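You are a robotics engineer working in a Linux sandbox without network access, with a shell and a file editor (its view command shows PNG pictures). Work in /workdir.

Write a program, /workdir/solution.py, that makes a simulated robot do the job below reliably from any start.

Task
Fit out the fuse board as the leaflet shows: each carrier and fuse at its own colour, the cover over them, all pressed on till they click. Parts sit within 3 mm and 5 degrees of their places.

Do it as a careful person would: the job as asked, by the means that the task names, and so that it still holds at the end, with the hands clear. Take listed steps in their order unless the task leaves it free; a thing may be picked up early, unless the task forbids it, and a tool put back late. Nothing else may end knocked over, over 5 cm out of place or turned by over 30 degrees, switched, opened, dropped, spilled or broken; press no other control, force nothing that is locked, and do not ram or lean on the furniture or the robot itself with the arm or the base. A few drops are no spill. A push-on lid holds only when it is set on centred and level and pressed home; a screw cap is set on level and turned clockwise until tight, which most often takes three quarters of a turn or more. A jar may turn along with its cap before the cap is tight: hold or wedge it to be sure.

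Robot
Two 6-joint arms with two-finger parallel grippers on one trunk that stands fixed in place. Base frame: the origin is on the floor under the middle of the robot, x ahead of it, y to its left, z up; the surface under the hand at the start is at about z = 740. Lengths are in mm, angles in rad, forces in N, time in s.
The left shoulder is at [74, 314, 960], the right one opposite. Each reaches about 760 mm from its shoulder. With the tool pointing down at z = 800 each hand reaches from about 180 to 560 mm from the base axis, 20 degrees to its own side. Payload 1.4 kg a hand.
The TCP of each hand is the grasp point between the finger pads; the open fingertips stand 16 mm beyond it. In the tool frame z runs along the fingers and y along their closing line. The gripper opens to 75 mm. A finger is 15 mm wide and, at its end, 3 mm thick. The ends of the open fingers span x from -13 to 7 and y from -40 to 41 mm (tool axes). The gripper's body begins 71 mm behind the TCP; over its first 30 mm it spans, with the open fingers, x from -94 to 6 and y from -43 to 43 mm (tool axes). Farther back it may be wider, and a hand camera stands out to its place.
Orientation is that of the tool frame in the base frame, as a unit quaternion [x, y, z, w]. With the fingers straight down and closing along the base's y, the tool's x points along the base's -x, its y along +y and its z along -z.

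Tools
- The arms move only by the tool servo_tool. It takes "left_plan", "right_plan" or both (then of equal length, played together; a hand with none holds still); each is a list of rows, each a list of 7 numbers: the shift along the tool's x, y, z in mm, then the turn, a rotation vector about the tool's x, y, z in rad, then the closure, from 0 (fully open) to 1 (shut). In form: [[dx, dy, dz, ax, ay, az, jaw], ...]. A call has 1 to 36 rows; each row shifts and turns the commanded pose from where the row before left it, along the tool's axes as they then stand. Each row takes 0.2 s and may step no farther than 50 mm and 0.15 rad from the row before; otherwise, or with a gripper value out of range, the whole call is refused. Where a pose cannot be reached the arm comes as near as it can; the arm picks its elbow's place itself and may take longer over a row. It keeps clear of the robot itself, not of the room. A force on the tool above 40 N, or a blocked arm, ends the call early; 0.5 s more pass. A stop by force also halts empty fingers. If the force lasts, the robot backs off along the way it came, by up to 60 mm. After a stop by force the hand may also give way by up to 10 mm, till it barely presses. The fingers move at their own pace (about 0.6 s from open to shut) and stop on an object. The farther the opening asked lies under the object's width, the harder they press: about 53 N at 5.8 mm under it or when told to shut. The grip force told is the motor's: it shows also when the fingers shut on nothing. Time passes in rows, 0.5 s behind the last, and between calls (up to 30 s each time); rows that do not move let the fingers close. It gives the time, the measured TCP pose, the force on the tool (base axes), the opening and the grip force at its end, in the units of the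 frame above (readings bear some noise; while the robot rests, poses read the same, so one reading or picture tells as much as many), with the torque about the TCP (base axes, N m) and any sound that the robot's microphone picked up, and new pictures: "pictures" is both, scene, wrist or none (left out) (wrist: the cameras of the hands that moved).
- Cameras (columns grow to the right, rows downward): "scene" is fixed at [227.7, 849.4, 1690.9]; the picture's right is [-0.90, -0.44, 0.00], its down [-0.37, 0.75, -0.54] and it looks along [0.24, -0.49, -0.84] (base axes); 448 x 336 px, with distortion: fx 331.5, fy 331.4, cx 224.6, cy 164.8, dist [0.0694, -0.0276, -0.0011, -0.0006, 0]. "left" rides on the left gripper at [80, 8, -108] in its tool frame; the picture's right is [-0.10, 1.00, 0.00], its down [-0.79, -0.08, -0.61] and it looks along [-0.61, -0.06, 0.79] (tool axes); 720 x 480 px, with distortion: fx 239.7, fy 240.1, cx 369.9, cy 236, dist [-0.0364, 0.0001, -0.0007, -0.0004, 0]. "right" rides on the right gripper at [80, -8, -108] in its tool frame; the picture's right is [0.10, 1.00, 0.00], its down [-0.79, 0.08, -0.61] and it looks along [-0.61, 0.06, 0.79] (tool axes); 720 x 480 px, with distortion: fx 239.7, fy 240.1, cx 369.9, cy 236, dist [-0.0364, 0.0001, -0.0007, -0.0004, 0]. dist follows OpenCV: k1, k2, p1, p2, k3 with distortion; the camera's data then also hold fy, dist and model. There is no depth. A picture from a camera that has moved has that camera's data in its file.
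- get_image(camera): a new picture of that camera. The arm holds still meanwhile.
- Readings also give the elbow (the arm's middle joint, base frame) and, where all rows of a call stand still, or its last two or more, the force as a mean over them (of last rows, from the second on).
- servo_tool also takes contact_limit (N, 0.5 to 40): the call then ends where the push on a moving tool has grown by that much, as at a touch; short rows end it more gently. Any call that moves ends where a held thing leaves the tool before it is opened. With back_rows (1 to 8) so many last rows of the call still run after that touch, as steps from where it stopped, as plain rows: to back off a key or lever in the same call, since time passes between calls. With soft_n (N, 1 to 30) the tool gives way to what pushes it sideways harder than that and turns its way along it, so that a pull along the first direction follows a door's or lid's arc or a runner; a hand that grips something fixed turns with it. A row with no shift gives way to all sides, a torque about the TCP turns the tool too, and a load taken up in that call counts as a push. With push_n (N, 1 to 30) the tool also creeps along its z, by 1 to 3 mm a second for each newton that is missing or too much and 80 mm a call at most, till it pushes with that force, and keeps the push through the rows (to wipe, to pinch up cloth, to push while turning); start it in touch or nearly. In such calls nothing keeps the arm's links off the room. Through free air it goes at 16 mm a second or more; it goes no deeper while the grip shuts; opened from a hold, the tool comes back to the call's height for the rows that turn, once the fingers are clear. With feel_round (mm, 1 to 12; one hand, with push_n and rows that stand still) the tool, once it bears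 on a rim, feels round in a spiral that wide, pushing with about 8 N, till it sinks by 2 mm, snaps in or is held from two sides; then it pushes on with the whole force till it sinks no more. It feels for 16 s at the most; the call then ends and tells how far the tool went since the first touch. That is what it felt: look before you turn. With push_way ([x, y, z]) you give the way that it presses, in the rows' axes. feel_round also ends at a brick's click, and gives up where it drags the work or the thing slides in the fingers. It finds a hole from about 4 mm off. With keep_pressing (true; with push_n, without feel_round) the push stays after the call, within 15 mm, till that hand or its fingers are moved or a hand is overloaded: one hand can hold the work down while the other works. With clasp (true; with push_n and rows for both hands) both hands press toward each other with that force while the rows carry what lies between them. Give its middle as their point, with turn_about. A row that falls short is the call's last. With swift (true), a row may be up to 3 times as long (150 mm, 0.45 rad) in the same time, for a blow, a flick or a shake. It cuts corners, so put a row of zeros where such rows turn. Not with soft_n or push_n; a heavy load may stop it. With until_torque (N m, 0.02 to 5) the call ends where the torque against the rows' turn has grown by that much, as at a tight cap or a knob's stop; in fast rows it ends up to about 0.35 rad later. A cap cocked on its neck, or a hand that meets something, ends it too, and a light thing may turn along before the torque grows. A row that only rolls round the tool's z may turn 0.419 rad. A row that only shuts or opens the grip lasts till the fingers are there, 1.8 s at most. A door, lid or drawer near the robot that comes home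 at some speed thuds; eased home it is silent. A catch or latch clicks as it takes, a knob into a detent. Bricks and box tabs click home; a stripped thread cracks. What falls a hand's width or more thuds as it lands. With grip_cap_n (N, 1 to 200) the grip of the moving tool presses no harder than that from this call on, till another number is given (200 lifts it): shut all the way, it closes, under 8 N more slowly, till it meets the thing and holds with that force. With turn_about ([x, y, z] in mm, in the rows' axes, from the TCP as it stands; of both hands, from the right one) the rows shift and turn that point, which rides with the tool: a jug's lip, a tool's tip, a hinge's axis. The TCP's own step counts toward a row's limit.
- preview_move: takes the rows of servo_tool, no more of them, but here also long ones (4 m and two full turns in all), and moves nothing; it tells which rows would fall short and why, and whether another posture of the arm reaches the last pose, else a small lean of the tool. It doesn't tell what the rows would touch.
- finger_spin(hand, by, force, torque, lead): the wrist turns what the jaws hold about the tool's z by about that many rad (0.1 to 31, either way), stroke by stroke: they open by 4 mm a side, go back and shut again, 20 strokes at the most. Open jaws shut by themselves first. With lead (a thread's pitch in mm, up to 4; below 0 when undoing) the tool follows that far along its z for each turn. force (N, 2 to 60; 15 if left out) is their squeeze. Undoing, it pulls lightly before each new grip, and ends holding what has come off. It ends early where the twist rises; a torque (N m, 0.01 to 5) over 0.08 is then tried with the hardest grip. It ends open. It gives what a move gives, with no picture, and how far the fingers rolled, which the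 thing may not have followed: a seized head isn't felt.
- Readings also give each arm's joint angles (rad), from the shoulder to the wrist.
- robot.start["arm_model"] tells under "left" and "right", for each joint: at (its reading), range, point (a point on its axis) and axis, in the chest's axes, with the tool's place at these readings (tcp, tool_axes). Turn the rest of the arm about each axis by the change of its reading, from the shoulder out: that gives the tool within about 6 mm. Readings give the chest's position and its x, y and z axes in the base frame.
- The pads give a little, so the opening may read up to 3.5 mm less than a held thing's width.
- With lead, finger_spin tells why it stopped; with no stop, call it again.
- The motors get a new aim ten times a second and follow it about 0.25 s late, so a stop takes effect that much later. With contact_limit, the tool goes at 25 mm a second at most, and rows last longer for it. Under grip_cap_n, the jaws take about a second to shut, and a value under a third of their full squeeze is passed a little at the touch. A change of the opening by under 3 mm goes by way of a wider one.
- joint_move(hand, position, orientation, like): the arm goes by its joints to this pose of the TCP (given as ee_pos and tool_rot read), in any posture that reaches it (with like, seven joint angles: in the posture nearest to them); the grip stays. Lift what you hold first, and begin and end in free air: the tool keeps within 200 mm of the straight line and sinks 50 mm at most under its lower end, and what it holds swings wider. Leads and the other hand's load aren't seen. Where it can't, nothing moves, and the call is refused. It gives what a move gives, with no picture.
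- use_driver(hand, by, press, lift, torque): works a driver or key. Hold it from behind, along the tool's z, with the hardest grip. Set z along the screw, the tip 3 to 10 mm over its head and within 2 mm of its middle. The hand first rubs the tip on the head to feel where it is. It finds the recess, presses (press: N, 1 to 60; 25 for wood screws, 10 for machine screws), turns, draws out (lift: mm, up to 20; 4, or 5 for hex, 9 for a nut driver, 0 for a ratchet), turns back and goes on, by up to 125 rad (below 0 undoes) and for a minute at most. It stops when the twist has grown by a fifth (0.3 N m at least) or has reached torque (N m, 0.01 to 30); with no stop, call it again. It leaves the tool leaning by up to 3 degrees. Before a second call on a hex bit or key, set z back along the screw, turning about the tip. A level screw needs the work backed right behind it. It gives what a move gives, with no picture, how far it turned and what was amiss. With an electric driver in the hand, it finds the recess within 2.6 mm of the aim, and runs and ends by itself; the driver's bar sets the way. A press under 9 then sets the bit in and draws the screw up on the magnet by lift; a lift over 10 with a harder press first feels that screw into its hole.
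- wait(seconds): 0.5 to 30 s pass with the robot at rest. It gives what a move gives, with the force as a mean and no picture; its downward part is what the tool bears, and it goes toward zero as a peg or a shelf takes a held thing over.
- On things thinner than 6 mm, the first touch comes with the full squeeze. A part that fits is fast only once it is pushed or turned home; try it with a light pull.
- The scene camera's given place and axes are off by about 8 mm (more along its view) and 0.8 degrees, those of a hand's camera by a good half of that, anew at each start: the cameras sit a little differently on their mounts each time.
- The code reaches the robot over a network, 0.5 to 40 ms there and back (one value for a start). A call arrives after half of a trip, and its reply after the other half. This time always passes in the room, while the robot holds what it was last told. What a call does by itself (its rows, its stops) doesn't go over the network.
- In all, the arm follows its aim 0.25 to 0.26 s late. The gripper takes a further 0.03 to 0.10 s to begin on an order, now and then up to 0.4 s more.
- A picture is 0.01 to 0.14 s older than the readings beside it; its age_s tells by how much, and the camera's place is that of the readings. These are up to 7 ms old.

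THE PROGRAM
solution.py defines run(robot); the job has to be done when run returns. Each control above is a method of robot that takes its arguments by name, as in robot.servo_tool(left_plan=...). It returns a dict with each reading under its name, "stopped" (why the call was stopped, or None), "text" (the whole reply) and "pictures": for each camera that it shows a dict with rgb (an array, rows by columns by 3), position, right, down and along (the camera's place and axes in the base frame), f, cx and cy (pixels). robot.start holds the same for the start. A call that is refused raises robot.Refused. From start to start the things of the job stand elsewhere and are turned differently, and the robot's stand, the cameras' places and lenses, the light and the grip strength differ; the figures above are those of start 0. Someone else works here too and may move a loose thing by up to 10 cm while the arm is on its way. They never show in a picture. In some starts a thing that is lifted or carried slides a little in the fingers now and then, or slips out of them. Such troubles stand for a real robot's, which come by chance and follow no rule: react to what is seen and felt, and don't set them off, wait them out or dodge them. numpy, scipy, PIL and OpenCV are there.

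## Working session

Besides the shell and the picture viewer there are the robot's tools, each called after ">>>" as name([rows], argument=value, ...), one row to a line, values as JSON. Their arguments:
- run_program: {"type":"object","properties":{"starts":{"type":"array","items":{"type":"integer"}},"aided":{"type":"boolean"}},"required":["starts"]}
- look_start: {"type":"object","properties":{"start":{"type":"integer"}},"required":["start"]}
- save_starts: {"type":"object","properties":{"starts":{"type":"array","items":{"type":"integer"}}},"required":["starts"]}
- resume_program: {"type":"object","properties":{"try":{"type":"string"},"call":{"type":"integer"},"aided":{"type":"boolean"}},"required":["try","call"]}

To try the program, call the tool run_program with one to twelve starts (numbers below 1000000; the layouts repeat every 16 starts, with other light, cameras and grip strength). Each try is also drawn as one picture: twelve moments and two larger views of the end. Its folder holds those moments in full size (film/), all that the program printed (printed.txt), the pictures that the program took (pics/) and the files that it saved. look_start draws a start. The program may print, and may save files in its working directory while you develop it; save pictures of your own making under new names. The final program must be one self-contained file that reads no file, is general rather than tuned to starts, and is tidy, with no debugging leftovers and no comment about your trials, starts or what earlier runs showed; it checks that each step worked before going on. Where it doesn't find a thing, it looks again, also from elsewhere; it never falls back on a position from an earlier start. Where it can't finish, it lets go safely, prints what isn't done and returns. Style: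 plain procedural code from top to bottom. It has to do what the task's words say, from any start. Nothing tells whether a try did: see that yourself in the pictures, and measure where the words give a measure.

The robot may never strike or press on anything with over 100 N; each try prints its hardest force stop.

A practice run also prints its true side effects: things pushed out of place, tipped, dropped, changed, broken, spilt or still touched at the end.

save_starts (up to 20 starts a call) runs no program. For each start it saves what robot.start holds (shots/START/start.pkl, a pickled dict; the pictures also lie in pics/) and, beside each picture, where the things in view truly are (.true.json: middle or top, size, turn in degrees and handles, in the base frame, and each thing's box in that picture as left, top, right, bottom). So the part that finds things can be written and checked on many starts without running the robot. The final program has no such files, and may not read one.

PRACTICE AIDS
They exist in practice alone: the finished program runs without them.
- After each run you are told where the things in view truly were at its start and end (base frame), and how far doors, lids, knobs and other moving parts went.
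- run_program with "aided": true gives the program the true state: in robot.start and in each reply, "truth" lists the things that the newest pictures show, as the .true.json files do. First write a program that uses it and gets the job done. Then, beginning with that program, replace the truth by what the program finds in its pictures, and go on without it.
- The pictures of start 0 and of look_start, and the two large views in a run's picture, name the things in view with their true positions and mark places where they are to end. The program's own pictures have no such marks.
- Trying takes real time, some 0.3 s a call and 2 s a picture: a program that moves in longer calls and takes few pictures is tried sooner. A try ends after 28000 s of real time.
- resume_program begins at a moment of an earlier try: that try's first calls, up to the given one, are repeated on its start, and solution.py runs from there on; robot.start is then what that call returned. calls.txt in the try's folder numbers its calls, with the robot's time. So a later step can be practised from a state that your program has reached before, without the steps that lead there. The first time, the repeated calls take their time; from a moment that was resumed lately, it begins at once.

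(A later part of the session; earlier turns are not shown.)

```bash
cd /workdir && cat p/06_board.py p/07_parts.py p/08_scene.py
```

```text
# ---------------------------------------------------------------- the board

# The board's frame lies on the table under the middle of the four blocks, x from green to blue.
BLOCK_X = np.array([-81.0, -27.0, 27.0, 81.0])
BLOCK_TOP, PLATE_TOP, LABEL_Y = 36.7, 18.7, -58.25
MARKS = np.array([(x, 0, BLOCK_TOP) for x in BLOCK_X] + [(x, LABEL_Y, PLATE_TOP) for x in BLOCK_X])
SQUARE = np.array([(-1, -1, 0), (1, -1, 0), (1, 1, 0), (-1, 1, 0)])


def rectangle(middle, half_x, half_y, spacing, facing=None):
    """Point, direction and both face normals along the rim of a solid's top or bottom face, or of a print."""
    corners = middle + SQUARE * [half_x, half_y, 0]
    return [(point, way, *((Z, -Z) if facing is None else (facing, np.cross(way, Z))))
            for point, way in zip(*along_lines(corners, np.roll(corners, -1, 0), spacing, 3))]


BOARD_EDGES = np.vstack([rectangle(mark, 17.1, 38.1, 8, Z) for mark in MARKS[:4]]
                        + [rectangle((x, 0, PLATE_TOP), 16.9, 37.9, 8, -Z) for x in BLOCK_X]
                        + [[(corner * [16.9, 37.9, 0] + (x, 0, z), Z, corner * X, corner * Y)
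                            for x in BLOCK_X for z in (23, 27, 31) for corner in SQUARE]]
                        + [rectangle(mark, 12.8, 6.8, 8) for mark in MARKS[:4]]
                        + [rectangle(mark, 23.15, 10.65, 8) for mark in MARKS[4:]]
                        + [rectangle((0, -9.5, PLATE_TOP), 124.3, 65, 10, Z), rectangle((0, -9.5, 1.2), 124.3, 65, 20, -Z)])


def board_boxes(T):
    return ([box(T, (x - 18, -39, 0), (x + 18, 39, BLOCK_TOP - 0.2)) for x in BLOCK_X]
            + [box(T, (-125, -75, 0), (125, 56, PLATE_TOP - 0.2))])


def fit_board(view, T, spread, reaches, boxes=()):
    """Edge fit of what the boxes do not hide of the board."""
    def outline(T):
        points, ways, *normals = BOARD_EDGES.swapaxes(0, 1)
        faces_seen = (((inverse(T) @ view.camera)[:3, 3] - points) * normals).sum(2) > 0
        just_outside = apply(T, points + sum(normals) * [1.4, 1.4, 0])
        keep = (faces_seen.sum(0) == 1) & in_sight(view, just_outside, [*board_boxes(T), *boxes])
        return points[keep], ways[keep]

    return fit_edges(view, T, spread, outline, reaches, faintest=4.0)


def colours_agree(view, T, boxes):
    """Whether most of the board's stripes and labels show their colours where they should."""
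    marks = apply(T, MARKS + [0, 0, 0.3] + np.outer(np.arange(8) // 4, [0, -8.5, 0]))
    right = [has_tint(sample(view.rgb, project(view, marks[i]) + CORNERS[None, ::2, :2]), COLOURS[i % 4]).any()
             for i in np.flatnonzero(in_sight(view, marks, [*board_boxes(T), *boxes]))]
    return 2 * sum(right) >= len(right)


def search_board(view, boxes=()):
    """Find the board anywhere in a picture by its rows of coloured stripes and labels."""
    middles = [patches(view, colour)[0] for colour in COLOURS]
    guesses = {}
    for first, second in itertools.combinations(range(8), 2):
        if first // 4 != second // 4 or not (len(middles[first % 4]) and len(middles[second % 4])):
            continue
        for a, b in itertools.product(*(on_level(view, middles[i % 4], MARKS[i, 2]) for i in (first, second))):
            scale = length(b - a) / length(MARKS[second] - MARKS[first])
            if 0.65 < scale < 1.5:
                T = pose(a, Z * np.arctan2(*(b - a)[1::-1]))
                expected = project(view, apply(T, (MARKS - MARKS[first]) * scale))
                pairs = tuple((i, j) for i in range(8) for j, miss in enumerate(length(middles[i % 4] - expected[i]))
                              if miss < 0.3 * length(expected[1] - expected[2]))
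                guesses[pairs] = T @ pose(-MARKS[first])
    fits = []
    for pairs in sorted(guesses, key=lambda pairs: -len(dict(pairs)))[:12]:
        if len(dict(pairs)) < 3 or any(fit.share > 0.8 for fit in fits):
            break
        marks, pixels = MARKS[[i for i, _ in pairs]], [middles[i % 4][j] for i, j in pairs]

        def shifted(x):
            return view.camera @ pose(x[:3] * 60, x[3:] * 0.08) @ inverse(view.camera) @ guesses[pairs]

        x = least_squares(lambda x: np.r_[(project(view, apply(shifted(x), marks)) - pixels).ravel(), x],
                          np.zeros(6), loss="soft_l1", max_nfev=25).x
        fit = fit_board(view, shifted(x), doubt(25, 0.1), (6, 4, 3, 2, 2), boxes)
        upright = fit.pose[2, 2] > 0.97 and abs(fit.pose[2, 3]) < 80
        if upright and fit.hits > 45 and fit.share > 0.66 and colours_agree(view, fit.pose, boxes):
            fits.append(fit)
    return max(fits, key=lambda fit: fit.hits, default=None)


def calibrate(world, views):
    """Fit both arms' base poses and joint zeros, and the board's pose, to sightings of the board."""
    spread = np.array([10, 4, 7, 0.006, 0.01, 0.008, 0.012, 0.02, 0.06, 0.03, 0.06, 0.003, 0.003, 0.003])
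    sightings = []
    for arm in world.arms:
        own = [view for view in views if view.arm is arm]
        weights = []
        for view in own:
            T = inverse(view.board)
            lever = np.block([[T[:3, :3], np.cross(T[:3, 3], T[:3, :3].T).T], [np.zeros((3, 3)), T[:3, :3]]])
            play = lever * [0.7, 0.7, 0.7, 0.003, 0.003, 0.003]
            weights.append(np.linalg.inv(np.linalg.cholesky(view.spread + play @ play.T)))
        sightings.append((np.reshape([view.q for view in own], (-1, 6)),
                          np.reshape([view.board for view in own], (-1, 4, 4)), np.reshape(weights, (-1, 6, 6))))

    def misses(x):
        world.board = pose([*x[:2] * 10, 0], Z * x[2] / 30)
        seeming = raised(world.board, 1.0)      # blur makes the board look a little larger, and so nearer
        result = [x[3:]]
        for arm, errors, (q, seen, weights) in zip(world.arms, x[3:].reshape(2, -1) * spread, sightings):
            arm.base = pose(arm.shoulder - TABLE_HEIGHT * Z + errors[:3], errors[3:6] - 0.018 * Y)
            arm.zero, arm.mount = np.r_[0, errors[6:11]], pose(turn=errors[11:]) @ arm.finger_mount
            miss = as_vector(inverse(tool_at(arm, q) @ arm.mount @ seen) @ seeming) if len(q) else q
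            result.append(np.einsum("nij,nj->ni", weights, miss).ravel())
        return np.concatenate(result)

    nearest = min(views, key=lambda view: length(view.board[:3, 3]))
    T = nearest.camera @ nearest.board
    x = np.r_[T[:2, 3] / 10, np.arctan2(T[1, 0], T[0, 0]) * 30, np.zeros(2 * len(spread))]
    for loss in ("soft_l1", "cauchy"):
        x = least_squares(misses, x, loss=loss, f_scale=3, max_nfev=30).x
    misses(x)
    world.misses = misses(x)  #D



# ---------------------------------------------------------------- the parts

def new_part(kind, colour, body, metal=(), rests=(), seat=(0, 0, 0)):
    """A part's frame lies in the middle of its body, x along it and z up as it is to be seated.

    metal lists the corners of boxes that stand out from the body. Each rest is a way the part can
    lie on a level surface: its turn about x and about y, and the height of its middle.
    """
    hull = ConvexHull(body)
    bare_ends = (kind == "fuse") & (abs(hull.equations[:, 0]) > 0.9)
    return SimpleNamespace(kind=kind, colour=colour, name=kind if kind == "cover" else f"{colour} {kind}",
                           hull=hull, painted=~bare_ends, half=body.max(0), rests=rests,
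                           metal=[box(np.eye(4), *np.sort(corners, 0)) for corners in metal],
                           seat=pose(seat, Z * np.pi / 2 * (kind != "cover")), pose=None, tumbled=False, seated=False,
                           overreach=itertools.cycle((5, 10, 0)), tried=[])


def rings(*profile):
    angles = np.arange(20) * np.pi / 10
    return np.array([(radius * np.cos(a), radius * np.sin(a), height) for radius, height in profile for a in angles])


def new_carrier(index):
    rounding = unit(CORNERS[1:] + 1) * 2.5
    body = (CORNERS[:, None] * ([31.5, 10.5, 4.5] + rounding)).reshape(-1, 3)
    pin = 16 + 3 * index
    one_end = np.array([[(17, -8, 7), (23, 8, 12)], [(17, 7.5, 10), (23, 10.3, 20)], [(17, -10.3, 10), (23, -7.5, 20)],
                        [(26.7, -5, 7), (28.5, 5, 17)], [(pin - 2, -2, -21), (pin + 2, 2, -7)]])
    rests = [(0, 0, 21), (np.pi / 2, 0, 13), (0.87, 0, 14), (np.pi, 0, 20), (0, 0, 7)]
    return new_part("carrier", COLOURS[index], body, [*one_end, *one_end * [-1, 1, 1]], rests,
                    (BLOCK_X[index], 0, BLOCK_TOP + 7))


def new_fuse(index):
    caps = [[(14.7 * side, -6.3, -6.3), (25.5 * side, 6.3, 6.3)] for side in (-1, 1)]
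    return new_part("fuse", COLOURS[index], rings((6.5, -14.7), (6.5, 14.7))[:, ::-1], caps, [(0, 0, 7), (0, 0, 3)],
                    (BLOCK_X[index], 0, 64))


def new_cover():
    return new_part("cover", "brown", CORNERS * [102, 42, 30], [[(-12, -12, 30), (12, 12, 56)]], [(0, 0, 30)],
                    (0, 0, PLATE_TOP + 30))


KNOB = new_part("knob", "brown", rings((11.5, 30), (14, 42), (14, 53), (11, 56)))


def mark(part):
    """The middle of what is coloured on a part, in its frame."""
    return 44.0 * Z * (part.kind == "cover")


def part_boxes(part, T):
    return [(T, part.half)] + [(T @ middle, half) for middle, half in part.metal]


def part_outline(part, eye):
    """Points and directions round what the eye, given in the part's frame, sees of its body."""
    hull = part.hull
    seen = part.painted & (hull.equations @ np.r_[eye, 1] > 0)
    face, corner = np.nonzero(seen[:, None] & ~seen[hull.neighbors])
    if not len(face):
        return np.zeros((2, 0, 3))
    start, end, inner = (hull.points[hull.simplices[face, (corner + i) % 3]] for i in (1, 2, 0))
    ways = unit(end - start) * np.sign((np.cross(end - start, inner - start) * (eye - start)).sum(1))[:, None]
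    reached = np.r_[0, np.cumsum(length(end - start))]
    steps = np.linspace(0, reached[-1], 50 + int(reached[-1] / 6), endpoint=False)
    share, edge = np.modf(np.interp(steps, reached, range(len(reached))))
    edge = edge.astype(int)
    return start[edge] + share[:, None] * (end - start)[edge], ways[edge]


def fit_part(view, part, T, spread, reach):
    """Edge fit of a part that is at most so many mm from T."""
    # Seen nearly end on, a fuse mirrors the table and loses much of its colour.
    faded = np.interp(abs(unit((inverse(T) @ view.camera)[:3, 3])[0]), (0.8, 0.88), (0, part.kind == "fuse"))

    def outline(T):
        eye = (inverse(T) @ view.camera)[:3, 3]
        points, ways = part_outline(part, eye)
        keep = in_sight(view, apply(T, points))
        if part.kind != "fuse":
            keep &= ~behind(points, eye, [(middle, half + 0.8) for middle, half in part.metal])
        return points[keep], ways[keep]

    def paint_begins(profiles):
        hue = np.cos(np.radians(TINTS[part.colour][0] - np.array([0, 120, 240])))
        richness = 100 * (profiles @ hue) / (profiles.mean(2) + 20)
        painted = np.pad(has_tint(profiles, part.colour, shade=True, faded=faded), ((0, 0), (5, 5)), "edge")
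        change = np.gradient(richness, axis=1) + 30 * any_edge(np.log(profiles + 30))
        return change * cv2.blur(0.3 + (painted[:, 10:] & ~painted[:, :-10]), (5, 1))

    def faint_edge(profiles):
        change = np.gradient(profiles, axis=1)
        change = cv2.blur(change / np.sqrt(1 + length(change) / 2)[..., None], (1, 7))
        greening = cv2.blur(change @ [-1.0, 1.5, -0.5], (3, 1))
        return length(change) + 3 * greening * (part.kind == "cover")

    if part.kind == "cover":
        knob = fit_part(view, KNOB, T, spread, reach)
        if knob.share > 0.4:
            T, spread = knob.pose, knob.spread + doubt(0.7, 0)
    pixels = reach * view.focal[0] / length(T[:3, 3] - view.camera[:3, 3])
    reaches = np.round(np.geomspace(max(pixels, 3), 3, 4))
    if part.kind in ("cover", "holder"):
        return fit_edges(view, T, spread, outline, reaches, faint_edge, faintest=0.8, bleed=0.3)
    return fit_edges(view, T, spread, outline, reaches, paint_begins, bleed=1.0)


def likeness(view, part, poses):
    """For poses at about one place: how well the part's paint and brass overlap those in the picture."""
    middle = apply(poses, part.hull.points).mean((0, 1))
    zoom = length(middle - view.camera[:3, 3]) / view.focal[0]
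    corner = project(view, middle) - 60 / zoom
    window = corner + grid((0, 120), (0, 120), 0, 1)[..., :2] / zoom
    rgb, clear = sample(view.rgb, window), sample(clear_mask(view), window) > 0.99
    paint = has_tint(rgb, part.colour, glare=True)
    glints = has_tint(rgb, "yellow", glare=True) & ~has_tint(rgb, "yellow")
    brass = (has_tint(rgb, "brass") | glints) & (part.kind == "carrier")
    paint, brass = (cv2.dilate(np.uint8(mask), cv2.getStructuringElement(1, (3, 3))) > 0 for mask in (paint, brass))
    solids = [part.hull.points] + [apply(middle, CORNERS * half) for middle, half in part.metal]
    centres = np.array([solid.mean(0) for solid in solids])
    roots = np.clip(centres, -part.half, part.half)
    corners = [np.int32((project(view, apply(poses, solid)) - corner) * zoom * 8) for solid in solids]
    scores = []
    for i, eye in enumerate((inverse(poses) @ view.camera)[:, :3, 3]):
        drawn = np.zeros((120, 120), np.uint8)
        for j in np.argsort(((centres - roots) * (eye - roots)).sum(1)):
            cv2.fillConvexPoly(drawn, cv2.convexHull(corners[j][i]), 2 * (part.kind == "carrier") if j else 1, 8, 3)
        near = cv2.dilate(drawn, np.ones((15, 15), np.uint8)) > 0
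        agreed = (drawn == 1) & paint | (drawn == 2) & brass
        scores.append((agreed & clear).sum() / (30 + (((drawn > 0) | near & (paint | brass)) & clear).sum()))
    return np.array(scores)


def rest_guesses(part, pixel, view, solids):
    """Poses in which a part seen at a pixel lies level on the table or on a solid, with how odd each would be."""
    around = (on_level(view, pixel, 25 + mark(part)[2]) + 15 * CORNERS) * [1, 1, 0] + 5 * Z
    grounds = set(np.max([(T[2, 3] + half[2]) * (distance(around, [(T, half)]) < 0)
                          for T, half in solids if half[2] < 20], 0))
    for ground, (roll, pitch, height) in itertools.product(grounds, part.rests):
        if ground + height < part.rests[1 if part.kind == "carrier" else 0][2]:
            continue
        middle = on_level(view, pixel, ground + height + mark(part)[2])[0] - mark(part)
        headings = np.arange(0, np.pi * (2 if roll % np.pi or pitch else 1), np.pi / 20)
        poses = pose(middle, np.outer(headings, Z)) @ pose(turn=(roll, pitch, 0))
        if part.kind != "cover":
            poses = [best_shifted(view, part, poses[likeness(view, part, poses).argmax()])]
        for T in poses:
            yield T, 0.06 * sum([bool(roll or pitch), roll > 2, ground > 0 and height > part.half[2]])


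def tumbled_guesses(part, pixel, views, solids):
    """The likeliest poses, of any slant, in which a part seen at a pixel of the last view leans on something."""
    rolls = (0, 0.4, 0.85, 1.25, 1.6, 2.1, 2.6, np.pi) if part.kind == "carrier" else (0,)
    angles = list(itertools.product(np.arange(24) * np.pi / 12, np.arange(-3, 4) * 0.33, rolls))
    turns = Rotation.from_euler("ZYX", angles).as_rotvec()
    core = np.outer(np.linspace(-0.8, 0.8, 5), part.half * X)
    corners = np.vstack([apply(T, CORNERS * half) for T, half in part_boxes(part, np.eye(4))])
    for height in range(10, 75, 9):
        poses = pose(on_level(views[-1], pixel, height), turns)
        sunk, floating = (room(poses, np.c_[points, np.zeros(len(points))], solids) for points in (core, corners))
        poses = poses[(sunk > 0) & (floating < 3)]
        if len(poses):
            poses = poses[np.argsort(likeness(views[-1], part, poses) + 0.03 * poses[:, 2, 2])[-10:]]
            scores = [sum(likeness(view, part, best_shifted(view, part, T)[None])[0] for view in views) for T in poses]
            for T in poses[np.argsort(scores)[-3:]]:
                yield T, 0.09 - 0.03 * T[2, 2]


def best_shifted(view, part, T):
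    poses = pose(grid((-6, 7), (-6, 7), 0, 3).reshape(-1, 3)) @ T
    return poses[likeness(view, part, poses).argmax()]


def weigh_guess(part, T, oddness, views, solids, tumbled=False):
    """Fit a guessed pose to the views, the last one last, and score how well they bear it out."""
    axes = np.kron(np.eye(2), T[:3, :3])
    spread = doubt((6, 6, 1.5), 0.15) if tumbled else doubt((6, 6, 1), (0.01, 0.01, 0.2))
    fit, scores = SimpleNamespace(pose=T, spread=axes.T @ spread @ axes), []
    for view in [views[-1], *views]:
        blur = doubt(0.3 + 0.004 * length(T[:3, 3] - view.camera[:3, 3]), 0.004)
        if part.kind == "cover":
            fit = fit_part(view, part, fit.pose.copy(), fit.spread + blur, 8)
            scores.append(likeness(view, KNOB, fit.pose[None])[0] ** 0.5 * fit.share)
        else:
            fit = fit_part(view, part, best_shifted(view, part, fit.pose), fit.spread + blur, 4)
            scores.append(likeness(view, part, fit.pose[None])[0] ** 0.7 * fit.share ** 0.3)
    fit.score = np.mean(scores[1:]) - oddness - 0.01 * abs(fit.pose[2, 3] - T[2, 3])
    fit.pose[:3, 3] = on_level(views[-1], project(views[-1], fit.pose[:3, 3]), T[2, 3])[0]
    fit.tumbled = tumbled
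    fit.score -= 0.2 * (distance(apply(fit.pose, CORNERS * part.half / 2), solids).min() < -1)
    return fit


# ---------------------------------------------------------------- what else stands on the table

TABLE = grid((130, 950), (-520, 920), 0, 4)
LEAFLET_LEAN = 0.47
PLATFORM = box(np.eye(4), (-200, -390, -100), (170, 390, 110))      # what the arms are mounted on


def fixtures(world):
    board = [] if world.board is None else board_boxes(world.board)
    return [PLATFORM] + board + world.leaflet + [(holder.pose, holder.half) for holder in world.holders]


def obstacles(world, *ignored):
    """Boxes for all that is known to stand on the table."""
    ignored = [*ignored, *(arm.load for arm in world.arms)]
    return fixtures(world) + [piece for part in world.parts if part.pose is not None
                              and not any(part is other for other in ignored) for piece in part_boxes(part, part.pose)]


def nearest_views(views, place):
    """The views that cover a place, the nearest last."""
    return sorted([view for view in views if in_sight(view, place[None])[0]],
                  key=lambda view: -length(view.camera[:3, 3] - place))


def track(view, part, reach, scope=0):
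    """Refine the pose of a resting thing, from starts within scope. Gives the share of its outline that is seen."""
    axes = np.kron(np.eye(2), part.pose[:3, :3])
    sight = unit(view.camera[:3, 3] - part.pose[:3, 3])
    grazing, small = 1 / (sight[2] ** 2 + 0.05), part.kind in ("carrier", "fuse")
    spread = doubt((reach / 2, reach / 2, 0.12 * grazing + small * reach / 6), (0.003, 0.003, reach / 100 / grazing ** 0.5))
    starts = pose(grid((-scope, scope + 1), (-scope, scope + 1), 0, 7).reshape(-1, 3)) @ part.pose
    fit = max((fit_part(view, part, start, axes.T @ spread @ axes, reach) for start in starts),
              key=lambda fit: fit.share - (0.005 if small else 0.012) * length(fit.pose[:3, 3] - part.pose[:3, 3]))
    if part.kind == "cover" and fit.share < 0.7:
        turned = [fit_part(view, part, fit.pose @ pose(turn=Z * turn), axes.T @ spread @ axes, reach)
                  for turn in np.arange(0, np.pi, 0.05)]
        fit = max([fit] + [other for other in turned if other.share > fit.share + 0.15], key=lambda fit: fit.share)
    if small:
        # Its size tells little about its distance, so it keeps its height or, in a grazing view, its distance.
        trust = sight * [1, 1, 1 + 30 * sight[2] ** 2]
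        fit.pose[:3, 3] -= sight * ((fit.pose - part.pose)[:3, 3] @ trust) / (sight @ trust)
    dbg('   track %.2f'%fit.share,as_vector(inverse(part.pose)@fit.pose)*DEG) if part.kind!='holder' else 0  #D
    if fit.share > 0.33:
        part.pose = fit.pose
    return fit.share


def mean_over(views, images, points):
    """The mean of what the images, one for each view, show at these points; near views count most."""
    total = sum(sample(np.dstack([image * clear_mask(view), clear_mask(view)]), project(view, points))
                * (500 / length(points - view.camera[:3, 3])[..., None]) ** 4 for view, image in zip(views, images))
    return total[..., 0] / (total[..., 1] + 0.03)


def longest_run(flags):
    """The stretch of a row of shares in which they are most often above a half."""
    sums = np.r_[0, np.cumsum(flags - 0.5)]
    return slice(*np.unravel_index(np.triu(sums - sums[:, None]).argmax(), (len(sums),) * 2))


def find_table(views):
    """A tall box over the table top, which is grey from its front edge on."""
    greys = [(view.rgb[..., 2] > 0.83 * view.rgb.max(2)) & (view.rgb.min(2) > 0.5 * TABLE_GREY) for view in views]
    bare = mean_over(views, greys, TABLE)
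    front = longest_run(bare[abs(TABLE[:, 0, 1] - 400) < 300].mean(0)).start
    corners = TABLE[longest_run(bare[:, front:front + 50].mean(1)), front:]
    return box(np.eye(4), corners[0, 0] - 500 * Z, corners[-1, -1] + 500 * Z)


def find_holder(views, coloured, wooden, half):
    """The oblong of this size that best covers a colourful stretch of the table, and how well it does."""
    matches = []
    for heading in np.radians(np.arange(0, 180, 3)):
        beyond = (abs(apply(pose(turn=-Z * heading), grid((-136, 137), (-136, 137), 0, 4))) - half)[..., :2]
        inner, ring = np.clip(0.5 - beyond.max(2) / 4, 0, 1), np.clip(2 - abs(beyond.max(2) - 8) / 4, 0, 1)
        inside, ends, sides = (cv2.filter2D(np.float32(image), -1, area / area.sum(), borderType=1) for image, area in
                               ((coloured, inner), (wooden, ring * beyond.argmin(2)), (wooden, ring * beyond.argmax(2))))
        match = inside - 0.5 * ends - 0.4 * sides
        matches.append((match.max(), heading, *TABLE.reshape(-1, 3)[match.argmax(), :2]))
    match, heading, x, y = max(matches)
    holders = [new_part("holder", "wood", CORNERS * half) for _ in range(5)]
    for holder, shift in zip(holders, (0, -15, 15, -30, 30)):
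        holder.pose, holder.match = pose((x, y, half[2]), Z * heading) @ pose(X * shift), match
        holder.share = sum(track(view, holder, 10) for view in nearest_views(views, holder.pose[:3, 3])[-3:]) / 3
        holder.pose = levelled(holder.pose, half[2])
    return max(holders, key=lambda holder: holder.share)


def find_holders(world, views):
    """The two wooden holders, which are more colourful than the table and differ only in size."""
    richness = [1 - view.rgb.min(2) / (view.rgb.max(2) + 1) for view in views]
    coloured, wooden = (mean_over(views, [np.interp(image, (0.12, 0.24, 0.42, 0.5), (0, 1, 1, vivid)) for image in richness],
                                  TABLE + 12 * Z) * (distance(TABLE, [world.table]) < -8) for vivid in (0.8, 0))
    world.holders, sizes = [], [(100, 37.5, 7), (115, 42.5, 11)]
    coloured[distance(TABLE, fixtures(world)) < 12] = 0
    first = find_holder(views, coloured, wooden, sizes[0])
    there = distance(TABLE, [(first.pose, first.half)]) < 40
    pairs = [[find_holder(views, coloured * area, wooden, half) for area, half in zip(areas, sizes)]
             for areas in ((there, ~there), (~there, there))]
    find_holders.pairs = pairs  #D
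    best = max(pairs, key=lambda pair: pair[0].share + pair[1].share)
    world.holders = [holder for holder in best if holder.match > 0.45]


def find_leaflet(arms, views):
    """A box for the leaning leaflet: the sheet on which both hands' cameras see the same print."""
    cells = np.array([grid((480, 1080), (-300, 780), z, 6) for z in range(40, 260, 8)])
    agreement = 1
    for arm in arms:
        own = [view for view in views if view.arm is arm]
        greys = [view.rgb.min(2) for view in own]
        details = [cv2.GaussianBlur(grey, (0, 0), 1.5) - cv2.GaussianBlur(grey, (0, 0), 6) for grey in greys]
        agreement = agreement * mean_over(own, np.clip(details, -25, 25), cells)
    matches = []
    for heading in np.radians(np.arange(-39, 40, 3)):
        T = pose((0, 240, 0), Z * heading)
        feet = apply(T, grid((450, 1000), (-700, 700), 0, 6))
        sheet = sum(sample(layer, (feet + T[:3, 0] * z * np.tan(LEAFLET_LEAN) - cells[0, 0, 0])[..., :2] / 6)
                    for layer, z in zip(agreement, cells[:, 0, 0, 2]))
        match = cv2.GaussianBlur(cv2.blur(sheet, (1, 70)), (1, 31), 5)
        matches.append((match.max(), heading, *feet.reshape(-1, 3)[match.argmax()]))
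    _, heading, *foot = max(matches)
    T = pose(foot, Z * heading)
    return [box(T @ pose(turn=Y * LEAFLET_LEAN), (-3, -230, 0), (60, 230, 300)), box(T, (70, -230, 0), (200, 230, 140))]


def search_part(world, part, views):
    """Look for a part all over the table. Its pose is None if the views do not show it."""
    marks = apply(world.board, MARKS[[i for i in range(8) if COLOURS[i % 4] == part.colour]])
    others = [piece for other in world.parts if other is not part and other.kind != "cover"
              and other.pose is not None for piece in part_boxes(other, other.pose)]
    decoys = [(T, half + 4) for T, half in others + world.leaflet]
    decoys += [(pose(place), np.array([21, 21, 4])) for place in marks]
    least, most = {"carrier": (300, 4000), "fuse": (60, 900), "cover": (300, 1400)}[part.kind]
    height, places, fits = part.rests[0][2] + mark(part)[2] + 4, [], []
    for view in views:
        pixels, areas = patches(view, part.colour)
        for pixel, area in zip(pixels, areas):
            place = on_level(view, pixel, height)[0]
            way = (place - view.camera[:3, 3]) @ view.camera[:3, :3]
            if (least < area * way[2] ** 3 / length(way) / view.focal.prod() < most
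                    and distance(place, [world.table]) < 0
                    and not behind(on_level(view, pixel, height - 25), view.camera[:3, 3], decoys)[0]):
                places.append((length(way) - area / 100, place, view, pixel))
    tried, solids = [], fixtures(world)
    for _, place, view, pixel in sorted(places, key=lambda entry: entry[0]):
        if len(tried) < 8 and all(length(place - other) > 25 for other in tried):
            tried.append(place)
            eye = view.camera[:3, 3]
            elsewhere = [other for other in nearest_views(views, place) if length(other.camera[:3, 3] - eye) > 40]
            pair = elsewhere[-1:] + [view]
            fits += [(weigh_guess(part, *guess, pair, solids), pixel, pair)
                     for guess in rest_guesses(part, pixel, view, solids)]
    part.pose = None
    if fits:
        best, pixel, pair = max(fits, key=lambda entry: entry[0].score)
        search_part.level = best.score  #D
        if best.score < 0.65 and part.kind != "cover":
            leaning = max([best] + [weigh_guess(part, *guess, pair, solids, tumbled=True) for guess in
                                    tumbled_guesses(part, pixel, pair, solids + others)], key=lambda fit: fit.score)
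            if length((abs(leaning.pose[2]) - abs(best.pose[2])) / [0.25, 0.25, 0.25, 7]) > 1:
                best = leaning
        search_part.fits = [best]+[f[0] for f in fits]  #D
        part.pose, part.tumbled = best.pose if best.score > 0.33 else None, best.tumbled
```

```bash
cd /workdir && cat p/09_plan.py p/10_look.py
```

```text
# ---------------------------------------------------------------- planning

# Balls (x, y, z, radius) round the hand's camera, its bracket, the motor, the wrist and the finger rails.
HAND = np.array([(86, 0, -116, 23), (55, 0, -117, 12), (25, 0, -117, 12), (-44, 0, -105, 40), (-44, 0, -160, 55),
                 (-92, 0, -54, 4), *((x, y, -76, 16) for x in (-6, -32, -57, -83) for y in (-29, -10, 10, 29))], float)
PAD = np.array([0.0, 0.0, 10.0])        # the point between the fingers at which parts are held
HALF_TURNS = pose(turn=[(0, 0, 0), (0, 0, np.pi)])
LIFT = 50.0
RELAY_COST = 2.0


def finger_balls(gap):
    """Points all over the fingers."""
    z = np.array([16, 11, 6, 0, -8, -18, -30, -41, -52, -63])
    backs = np.interp(-z, (-16, 0, 52), (-5.3, -21, -95))
    thicknesses = np.interp(-z, -FINGER_OUTLINE[5:, 2], FINGER_OUTLINE[5:, 1] + 1.5)
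    return np.array([(x, side * (gap / 2 + y), height, 0) for height, back, thickness in zip(z, backs, thicknesses)
                     for x in np.linspace(back, 5.5, 3 - int(back / 25)) for y in (0, thickness) for side in (-1, 1)])


def part_balls(part, T):
    """Points all over the underside of a part."""
    low = min(middle[2, 3] - half[2] for middle, half in part_boxes(part, np.eye(4)))
    points = [(x * part.half[0], y * part.half[1], low) for x in np.linspace(-1, 1, 9) for y in (-1, 0, 1)]
    return np.c_[apply(T, np.multiply(points, [1.8 if part.kind == "fuse" else 1, 1, 1])), np.zeros(len(points))]


def room(poses, balls, boxes, floor=0.0):
    """How near the balls come to a box or to the floor, which is the table top, at each pose."""
    middles = apply(poses, balls[:, :3])
    low, high = middles.reshape(-1, 3).min(0, initial=1e4), middles.reshape(-1, 3).max(0, initial=-1e4)
    near = [(T, half) for T, half in boxes if length(T[:3, 3] - np.clip(T[:3, 3], low, high)) < length(half) + 100]
    return (np.minimum(distance(middles, near), middles[..., 2] - floor) - balls[:, 3]).min(-1)


def opening_for(width):
    return min(width + 18, 75)


def holds_for(part):
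    """The ways to hold a part: tool poses in its frame, its widths between the pads, and how awkward they are."""
    if part.kind == "cover":
        ways = [(heading, (0, 0, 44), 28, 0) for heading in np.arange(12) * np.pi / 12]
    elif part.kind == "fuse":
        ground = -7 if part.pose[2, 3] < 10 else -3
        ways = [(0, (0, 0, ground), 13.5, 0), (0, (-4, 0, ground), 13.5, 0.1), (np.pi / 2, (0, 0, ground), 51, 1)]
    else:
        ways = [(0, (x, 0, 3.3), 26, (x / 15) ** 2) for x in (0, -10, 10, -24, 24)] + [(np.pi / 2, (0, 0, 2.5), 68, 0.8)]
    holds = []
    for heading, place, width, cost in ways:
        for lean in np.radians(range(-180, 180, 6) if width == 68 else range(-66, 67, 6)):
            on_tiptoe = (6 * np.cos(lean) + 5.4 * abs(np.sin(lean))) * (part.kind == "fuse")
            hold = pose(place + Z * on_tiptoe, Z * heading) @ pose(turn=Y * (np.pi - lean)) @ pose(-PAD)
            failures = sum(np.allclose(hold[:3, :3], other[:3, :3]) for other in part.tried)
            holds.append((hold, width, cost + 0.15 * failures ** 2))
    return [np.array(column) for column in zip(*holds)]


def strain(arm, poses, boxes, widths=None, slanted=False):
    """How near each tool pose is to the arm's limits or to a collision; infinite where it cannot be taken.

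    With widths the fingers count too. Slanted, they may close in any direction, and it costs to pass close by things.
    """
    q = joints_for(arm, poses)
    ease = np.minimum(slack(q), slack(joints_for(arm, backed(poses, LIFT))) + 0.02)
    costs = np.interp(q[..., 2] - STRETCHED, (-0.5, 0, 0.08, 0.25), (8, 3, 0.5, 0)) + 1 + poses[..., 2, 2]
    free, chosen = np.zeros(ease.shape), (ease > 0) & ((abs(poses[..., 2, 1]) < 0.75) | slanted) & (poses[..., 2, 2] < 0)
    free[chosen] = room(poses[chosen], HAND, boxes)
    for width in () if widths is None else np.unique(widths):
        chosen = (free > 0) & (widths == width)
        fingers = finger_balls(opening_for(width))
        passing, lowest = room(poses[chosen], fingers, boxes, floor=-20), room(poses[chosen], fingers, [])
        costs[chosen] += np.where(np.minimum(passing, lowest) > -1, slanted * 12 / np.maximum(2 + passing, 1), np.inf)
    return np.where(free > 0, costs + 0.08 / (abs(ease) + 0.04) + 5 / (abs(free) + 3), np.inf)


def blindness(arm, poses):
    """The cost of tool poses at which the camera sees the fingertips from low down."""
    return np.interp(poses[..., 2, :3] @ unit(arm.mount[:3, 3] - PAD), (-0.15, 0, 0.6), (3, 1, 0))


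def pick_variants(part):
    """Turns of the part that leave it as it is or that the closing fingers undo, with their costs."""
    turns = [(0, 0, 0), (0.2, 0, 0), (-0.2, 0, 0)]
    if part.kind == "carrier" and (part.pose[2, 3] < 25 or part.pose[2, 2] < 0.98):
        turns = list(itertools.product((0, -0.2, 0.2), [0], (0, -0.25, 0.25, -0.5, 0.5)))
    elif part.kind != "fuse":
        turns = turns[:1]
    return (pose(turn=turns)[:, None] @ HALF_TURNS).reshape(-1, 4, 4), np.repeat(8 * length(np.array(turns)), 2)


def seat_variants(part):
    """The equally good poses of a seated part in the board's frame, with their costs."""
    rolls = np.radians(np.arange(-40, 41, 8)) if part.kind == "fuse" else np.zeros(1)
    seats = part.seat @ pose(turn=np.outer(rolls, X))[:, None] @ HALF_TURNS
    return seats.reshape(-1, 4, 4), np.repeat(1.5 * abs(rolls), 2)


def free_spots(world, part, rests):
    """Poses of a part on bare table, in pairs that look alike, with costs for being near the edge or other things."""
    spacing, overhang = (22, 25) if part.kind == "cover" else (35, 0)
    places = pose(grid((230, 600), (-160, 620), 0, spacing).reshape(-1, 1, 3), np.outer(np.arange(6) * np.pi / 6, Z))
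    outline = apply(raised(places, 10 + part.rests[0][2]), part_balls(part, np.eye(4))[:, :3])
    from_edge = overhang - distance(outline, [world.table])
    margin = np.minimum(distance(outline, obstacles(world, part)), 0.6 * from_edge).min(-1)
    ways = np.vstack([pose(Z * height, X * roll) @ HALF_TURNS for roll, _, height in rests])
    return (places[margin > 12, None] @ ways).reshape(-1, 4, 4), np.repeat(15 / margin[margin > 12], len(ways))


def new_step(kind, arm, hold, width, variant=np.eye(4), target=None):
    """One handling of a part: the tool goes to grasp in the part's frame, and once shut it is at hold."""
    return SimpleNamespace(kind=kind, arm=arm, grasp=variant @ hold, hold=hold, width=width, target=target)


def plan_step(world, part):
    """The first grasp and its goal on the easiest way to the seat, by way of up to three stops on the table."""
    holds, widths, awkwardness = holds_for(part)
    variants, variant_costs = pick_variants(part)
    seats, seat_costs = seat_variants(part)
    first, last = part.pose @ variants[:, None] @ holds, world.board @ seats[:, None] @ holds
    picks = np.array([strain(arm, first, obstacles(world), widths) + 3 * blindness(arm, first) + variant_costs[:, None]
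                      + awkwardness for arm in world.arms])
    ends = np.array([1.5 * strain(arm, last, obstacles(world, part), widths) + 6 * blindness(arm, last) + seat_costs[:, None]
                     + awkwardness + np.interp(length((last - arm.base)[..., :2, 3]), (520, 720), (0, 8))
                     for arm in world.arms])
    # The fingers can take a fuse in between its clips only from the sides and fairly upright.
    ends[..., (widths == 51) | (widths == 13.5) & (abs(holds[:, 2, 0] + 0.27) > 0.42)] = np.inf
    picks[:, 2:, widths == 68] = np.inf
    ends += 1.5 * (widths == 68) + 30 * np.maximum(holds[:, 2, 0], 0) * (widths == 13.5)
    totals = picks.min(1, keepdims=True) + ends
    if totals.min() > RELAY_COST + 1.5 or part.tumbled:
        toppled = bool(part.kind == "carrier" and part.pose[2, 2] < 0.8)
        rests = part.rests[:1] + [(-np.pi / 2, 0, 13), (np.pi / 2, 0, 13)] * toppled
        spots, spot_costs = free_spots(world, part, rests)
        bulks = fixtures(world) + [(other.pose, other.half + 14) for other in world.parts
                                   if other is not part and other.pose is not None]
        stops = np.array([strain(arm, spots[:, None] @ holds, bulks) for arm in world.arms])
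        again, onward = stops + 3 * blindness(world.arms[0], spots[:, None] @ holds) + awkwardness, ends
        for _ in range(3):
            rest = (again + onward.min(1, keepdims=True)).min((0, 2)).reshape(-1, 2).min(1).repeat(2)
            onward = np.concatenate([ends, stops + (rest + spot_costs + RELAY_COST)[:, None]], 1)
        totals = picks.min(1, keepdims=True) + onward
        totals[:, :len(seats) * part.tumbled] = np.inf
    if totals.min() == np.inf:
        return plan_pinch(world, part)
    side, goal, hold = np.unravel_index(totals.argmin(), totals.shape)
    kind, target = ("seat", seats[goal]) if goal < len(seats) else ("relay", spots[goal - len(seats)])
    new_step.info=totals.min(),''  #D
    return new_step(kind, world.arms[side], holds[hold], widths[hold], variants[picks[side, :, hold].argmin()], target)


def pointing(arm, places, leans, rolls):
    """Tool poses at places, with the fingers leant away from the shoulder and rolled."""
    outward = places - arm.base[:3, 3]
    return (pose(places, np.multiply.outer(np.arctan2(outward[..., 1], outward[..., 0]), Z))
            @ pose(turn=np.outer(np.pi - leans, Y)) @ pose(turn=np.outer(rolls, Z)))


def pinch_places(part):
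    """Where in its frame a part can be pinched, how wide it is there, and how poor a hold that gives."""
    if part.kind == "cover":
        return np.array([(*mark(part), 28, 0)])
    if part.kind == "fuse":
        return np.array([(x, 0, 0, 13.5, abs(x) / 13) for x in (0, -19, 19)])
    one_end = [(18, 0, 0, 26, 1.3), (23, 0, 0, 26, 2), (28, 0, 0, 26, 4), (0, 9, 0, 26, 4), (27.6, 0, 14, 10, 7),
               (part.metal[4][0][0, 3], 0, -16, 4, 7), (20, 9, 17, 3, 8), (20, -9, 17, 3, 8)]
    return np.array([(0, 0, 0, 26, 0), *one_end, *np.multiply(one_end, [-1, -1, 1, 1, 1])])


def plan_pinch(world, part):
    """A pinch of any slant on a part that offers no square grasp, by which to bring it to a better place."""
    arm = min(world.arms, key=lambda arm: length(part.pose[:3, 3] - arm.base[:3, 3]))
    ways = itertools.product(pinch_places(part), (0, 3, 6, 9), np.arange(-0.4, 1.4, 0.05), np.arange(-1.95, 2, 0.15))
    *place, widths, costs, heights, leans, rolls = np.array([(*place, *stance) for place, *stance in ways]).T
    poses = raised(pointing(arm, apply(part.pose, np.transpose(place)), leans, rolls), heights) @ pose(-PAD)
    holds = inverse(part.pose) @ poses
    closing = abs(holds[:, :3, 1])
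    if part.kind == "carrier":
        costs = costs + 40 * (1 - np.where(widths > 20, closing[:, 1:].max(1), closing[:, 1]))
        widths = 4 * np.round(widths * closing[:, 1:].sum(1) / 4)
    elif part.kind == "fuse":
        costs = costs + 40 * (1 - length(closing[:, 1:]))
    # A camera that looks from low down tells little about distance, so the fingers reach by turns more and less far.
    sights = unit(poses[:, :3, :3] @ (PAD - arm.mount[:3, 3]))
    aims = pose(sights * [1, 1, 0] * (1 - sights[:, 2:] ** 2) * next(part.overreach)) @ poses
    costs = costs + 0.02 * heights ** 2 + 0.4 * leans ** 2 + np.where(slack(joints_for(arm, aims)) > 0, 0, np.inf)
    totals = np.full(len(poses), np.inf)
    for batch in np.array_split(np.argsort(costs), 40):
        if costs[batch[0]] + 2 < totals.min():
            totals[batch] = costs[batch] + strain(arm, poses[batch], obstacles(world), widths[batch], slanted=True)
    if totals.min() == np.inf:
        raise Trouble("it is out of reach")
    i=totals.argmin(); new_step.info=totals[i],np.round([*np.transpose(place)[i],heights[i],leans[i],rolls[i],joints_for(arm,poses[i])[2],room(poses[i],HAND,[])],2).tolist()  #D
    best = totals.argmin()
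    return new_step("pinch", arm, holds[best], widths[best], inverse(part.pose) @ aims[best] @ inverse(holds[best]))

# ---------------------------------------------------------------- getting about and looking

TUCKED = np.array([0, -0.45, 1.75, 1.3, 0, 0])      # drawn in, with the camera overlooking the table
PARKING = {"left": 0.7, "right": -0.3}
OUTLOOKS = {"left": (0.9, 0.3, -0.2, -0.7), "right": (-0.1, 0.4, 0.9)}


def tucked(swing):
    return np.r_[swing, TUCKED[1:]]


def eased_path(arm, stops):
    """Joint values, a row each, through these stops, with a gentle start and end."""
    spans = np.maximum(abs(np.diff(stops, axis=0)).max(1) / 0.11,
                       length(np.diff(tool_at(arm, stops)[:, :3, 3], axis=0)) / 35)
    reached = np.r_[0, np.cumsum(spans + 1e-6)]
    steps = (1 - np.cos(np.linspace(0, np.pi, int(1.5 * reached[-1]) + 4)[1:])) / 2 * reached[-1]
    return np.stack([np.interp(steps, reached, joint) for joint in stops.T], 1)


def travel(world, arm, goal, gap=None, direct=False):
    """Go to these joints, drawing the arm in on the way as far as it takes to clear everything."""
    for other in world.arms:
        if other is not arm and not other.parked:
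            park(world, other)
    arm.parked = False
    balls = np.vstack([HAND, finger_balls(max(arm.gap, gap or 0))] + ([part_balls(arm.load, arm.grip)] if arm.load else []))
    for share in (0, 0.05, 0.1, 0.2, 0.35, 0.6, 1):
        path = eased_path(arm, np.array([arm.q, *(q + share * (tucked(q[0]) - q) for q in (arm.q, goal)), goal]))
        free = room(tool_at(arm, path), balls, obstacles(world))
        if direct or free.min() > min(20, free[0] - 2, free[-1] - 2):
            break
    if not follow(arm, path, gap=gap):
        raise Trouble("it slipped out of the fingers" if arm.load and not holding(arm) else "the arm was stopped on its way")


def park(world, arm):
    if not arm.parked:
        arm.parked = True
        travel(world, arm, tucked(PARKING[arm.name]))
        arm.parked = True


def look(arm):
    """A view from the hand camera, once the arm has come to rest."""
    for _ in range(5):
        before = arm.q
        play(arm, [arm.aim], picture=True)
        if abs(arm.q - before).max() < 0.0015:
            break
    return new_view(arm, arm.reply["pictures"][arm.name])


def look_at(world, arm, place, away, roll, lean=0.0):
    """A view with the fingers pointing at a place, as nearly as may be from so far away, so rolled and leant."""
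    choices = np.array(list(itertools.product(away + np.arange(0, 400, 20), roll * np.array([1, 0.7, 0.4, 0]),
                                              np.arange(0, 1.25, 0.1))))
    poses = pointing(arm, place, choices[:, 2], choices[:, 1]) @ pose(np.outer(choices[:, 0], -Z))
    q = joints_for(arm, poses)
    usable = (slack(q) > 0.03) & (q[:, 2] > 0.7) & (room(poses, np.r_[HAND, finger_balls(75)[::7]], obstacles(world)) > 30)
    costs = np.where(usable, abs(choices - [away, roll, lean]) @ [0.01, 1.5, 0.7], np.inf)
    goal = q[costs.argmin()] if usable.any() else tucked(np.arctan2(*(place - arm.base[:3, 3])[1::-1]))
    travel(world, arm, goal, 75)
    return look(arm)


def look_around(world, offset=0.0):
    """Views of the whole table from both hands."""
    views = []
    for arm in world.arms:
        for swing in OUTLOOKS[arm.name]:
            travel(world, arm, tucked(swing) + offset * np.array([0.5, 1, -0.5, 0, 0, 1]), 75)
            views.append(look(arm))
    return views


def board_sightings(views):
    """The views that show the board, each with the board's pose as its camera has it."""
    for view in views:
        fit = search_board(view)
        if fit:
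            view.board, view.spread = inverse(view.camera) @ fit.pose, fit.spread
            yield view


def get_bearings(world):
    """Calibrate the cameras and the arms, and find the table and all that is on it."""
    for arm in world.arms:
        follow(arm, eased_path(arm, np.array([arm.q, tucked(arm.q[0]), tucked(PARKING[arm.name])])), gap=75)
        arm.parked = True
    views = look_around(world)
    for arm in world.arms:
        calibrate_camera(arm, [view for view in views if view.arm is arm])
    sightings = list(board_sightings(views)) or list(board_sightings(look_around(world, 0.25)))
    if not sightings:
        raise Trouble("the board is not to be seen")
    for arm in [*world.arms[::-1], None]:
        calibrate(world, sightings)
        for view in views:
            view.camera = tool_at(view.arm, view.q) @ view.arm.mount
        world.table, world.leaflet = find_table(views), find_leaflet(world.arms, views)
        if arm:
            sightings += board_sightings([look_at(world, arm, world.board[:3, 3] + 30 * Z, *stance)
                                          for stance in ((170, 0, 0.6), (130, -1.2, 0.2), (120, 0, 0), (130, 1.2, 0.2))])
    find_things(world, views)


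def find_things(world, views):
    """Find the holders and all parts that are not yet seated."""
    find_holders(world, views)
    loose = [part for part in world.parts if not part.seated]
    for part in loose:
        part.pose = None
    for part in loose:
        search_part(world, part, views)


def move_board(world, T):
    """Note where the board stands now, with all that is seated on it."""
    if length(as_vector(inverse(world.board) @ levelled(T, 0)) * [1, 1, 1, 100, 100, 100]) > 6:
        world.board = levelled(T, 0)
    for part in world.parts:
        if part.seated:
            part.pose = world.board @ part.seat


def survey(world):
    """Look over the whole table afresh, from other places than last time."""
    world.surveys += 1
    views = look_around(world, 0.12 * (world.surveys % 3))
    fits = [search_board(view, seated_boxes(world)) for view in views]
    if any(fits):
        move_board(world, max(filter(None, fits), key=lambda fit: fit.hits).pose)
    world.table = find_table(views)
    find_things(world, views)


def seated_boxes(world):
    return [piece for part in world.parts if part.seated and part.kind != "cover" for piece in part_boxes(part, part.pose)]


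def inspect(world, part):
    """Find a part's pose from two close views."""
    if part.pose is None:
        raise Trouble("it is not to be seen")
    place = apply(part.pose, [mark(part)])[0]
    arm = min(world.arms, key=lambda arm: length(place - arm.base[:3, 3]) + 100 * arm.parked)
    sideways = np.interp(length((place - arm.base[:3, 3])[:2]), (540, 660), (0.8, 1.5))
    rolls = sorted((-sideways, sideways), key=lambda roll: abs(roll - arm.q[5]))
    search_part(world, part, [look_at(world, arm, place, 100, roll) for roll in rolls])
    if part.pose is None:
        raise Trouble("it is no longer where it was")
```

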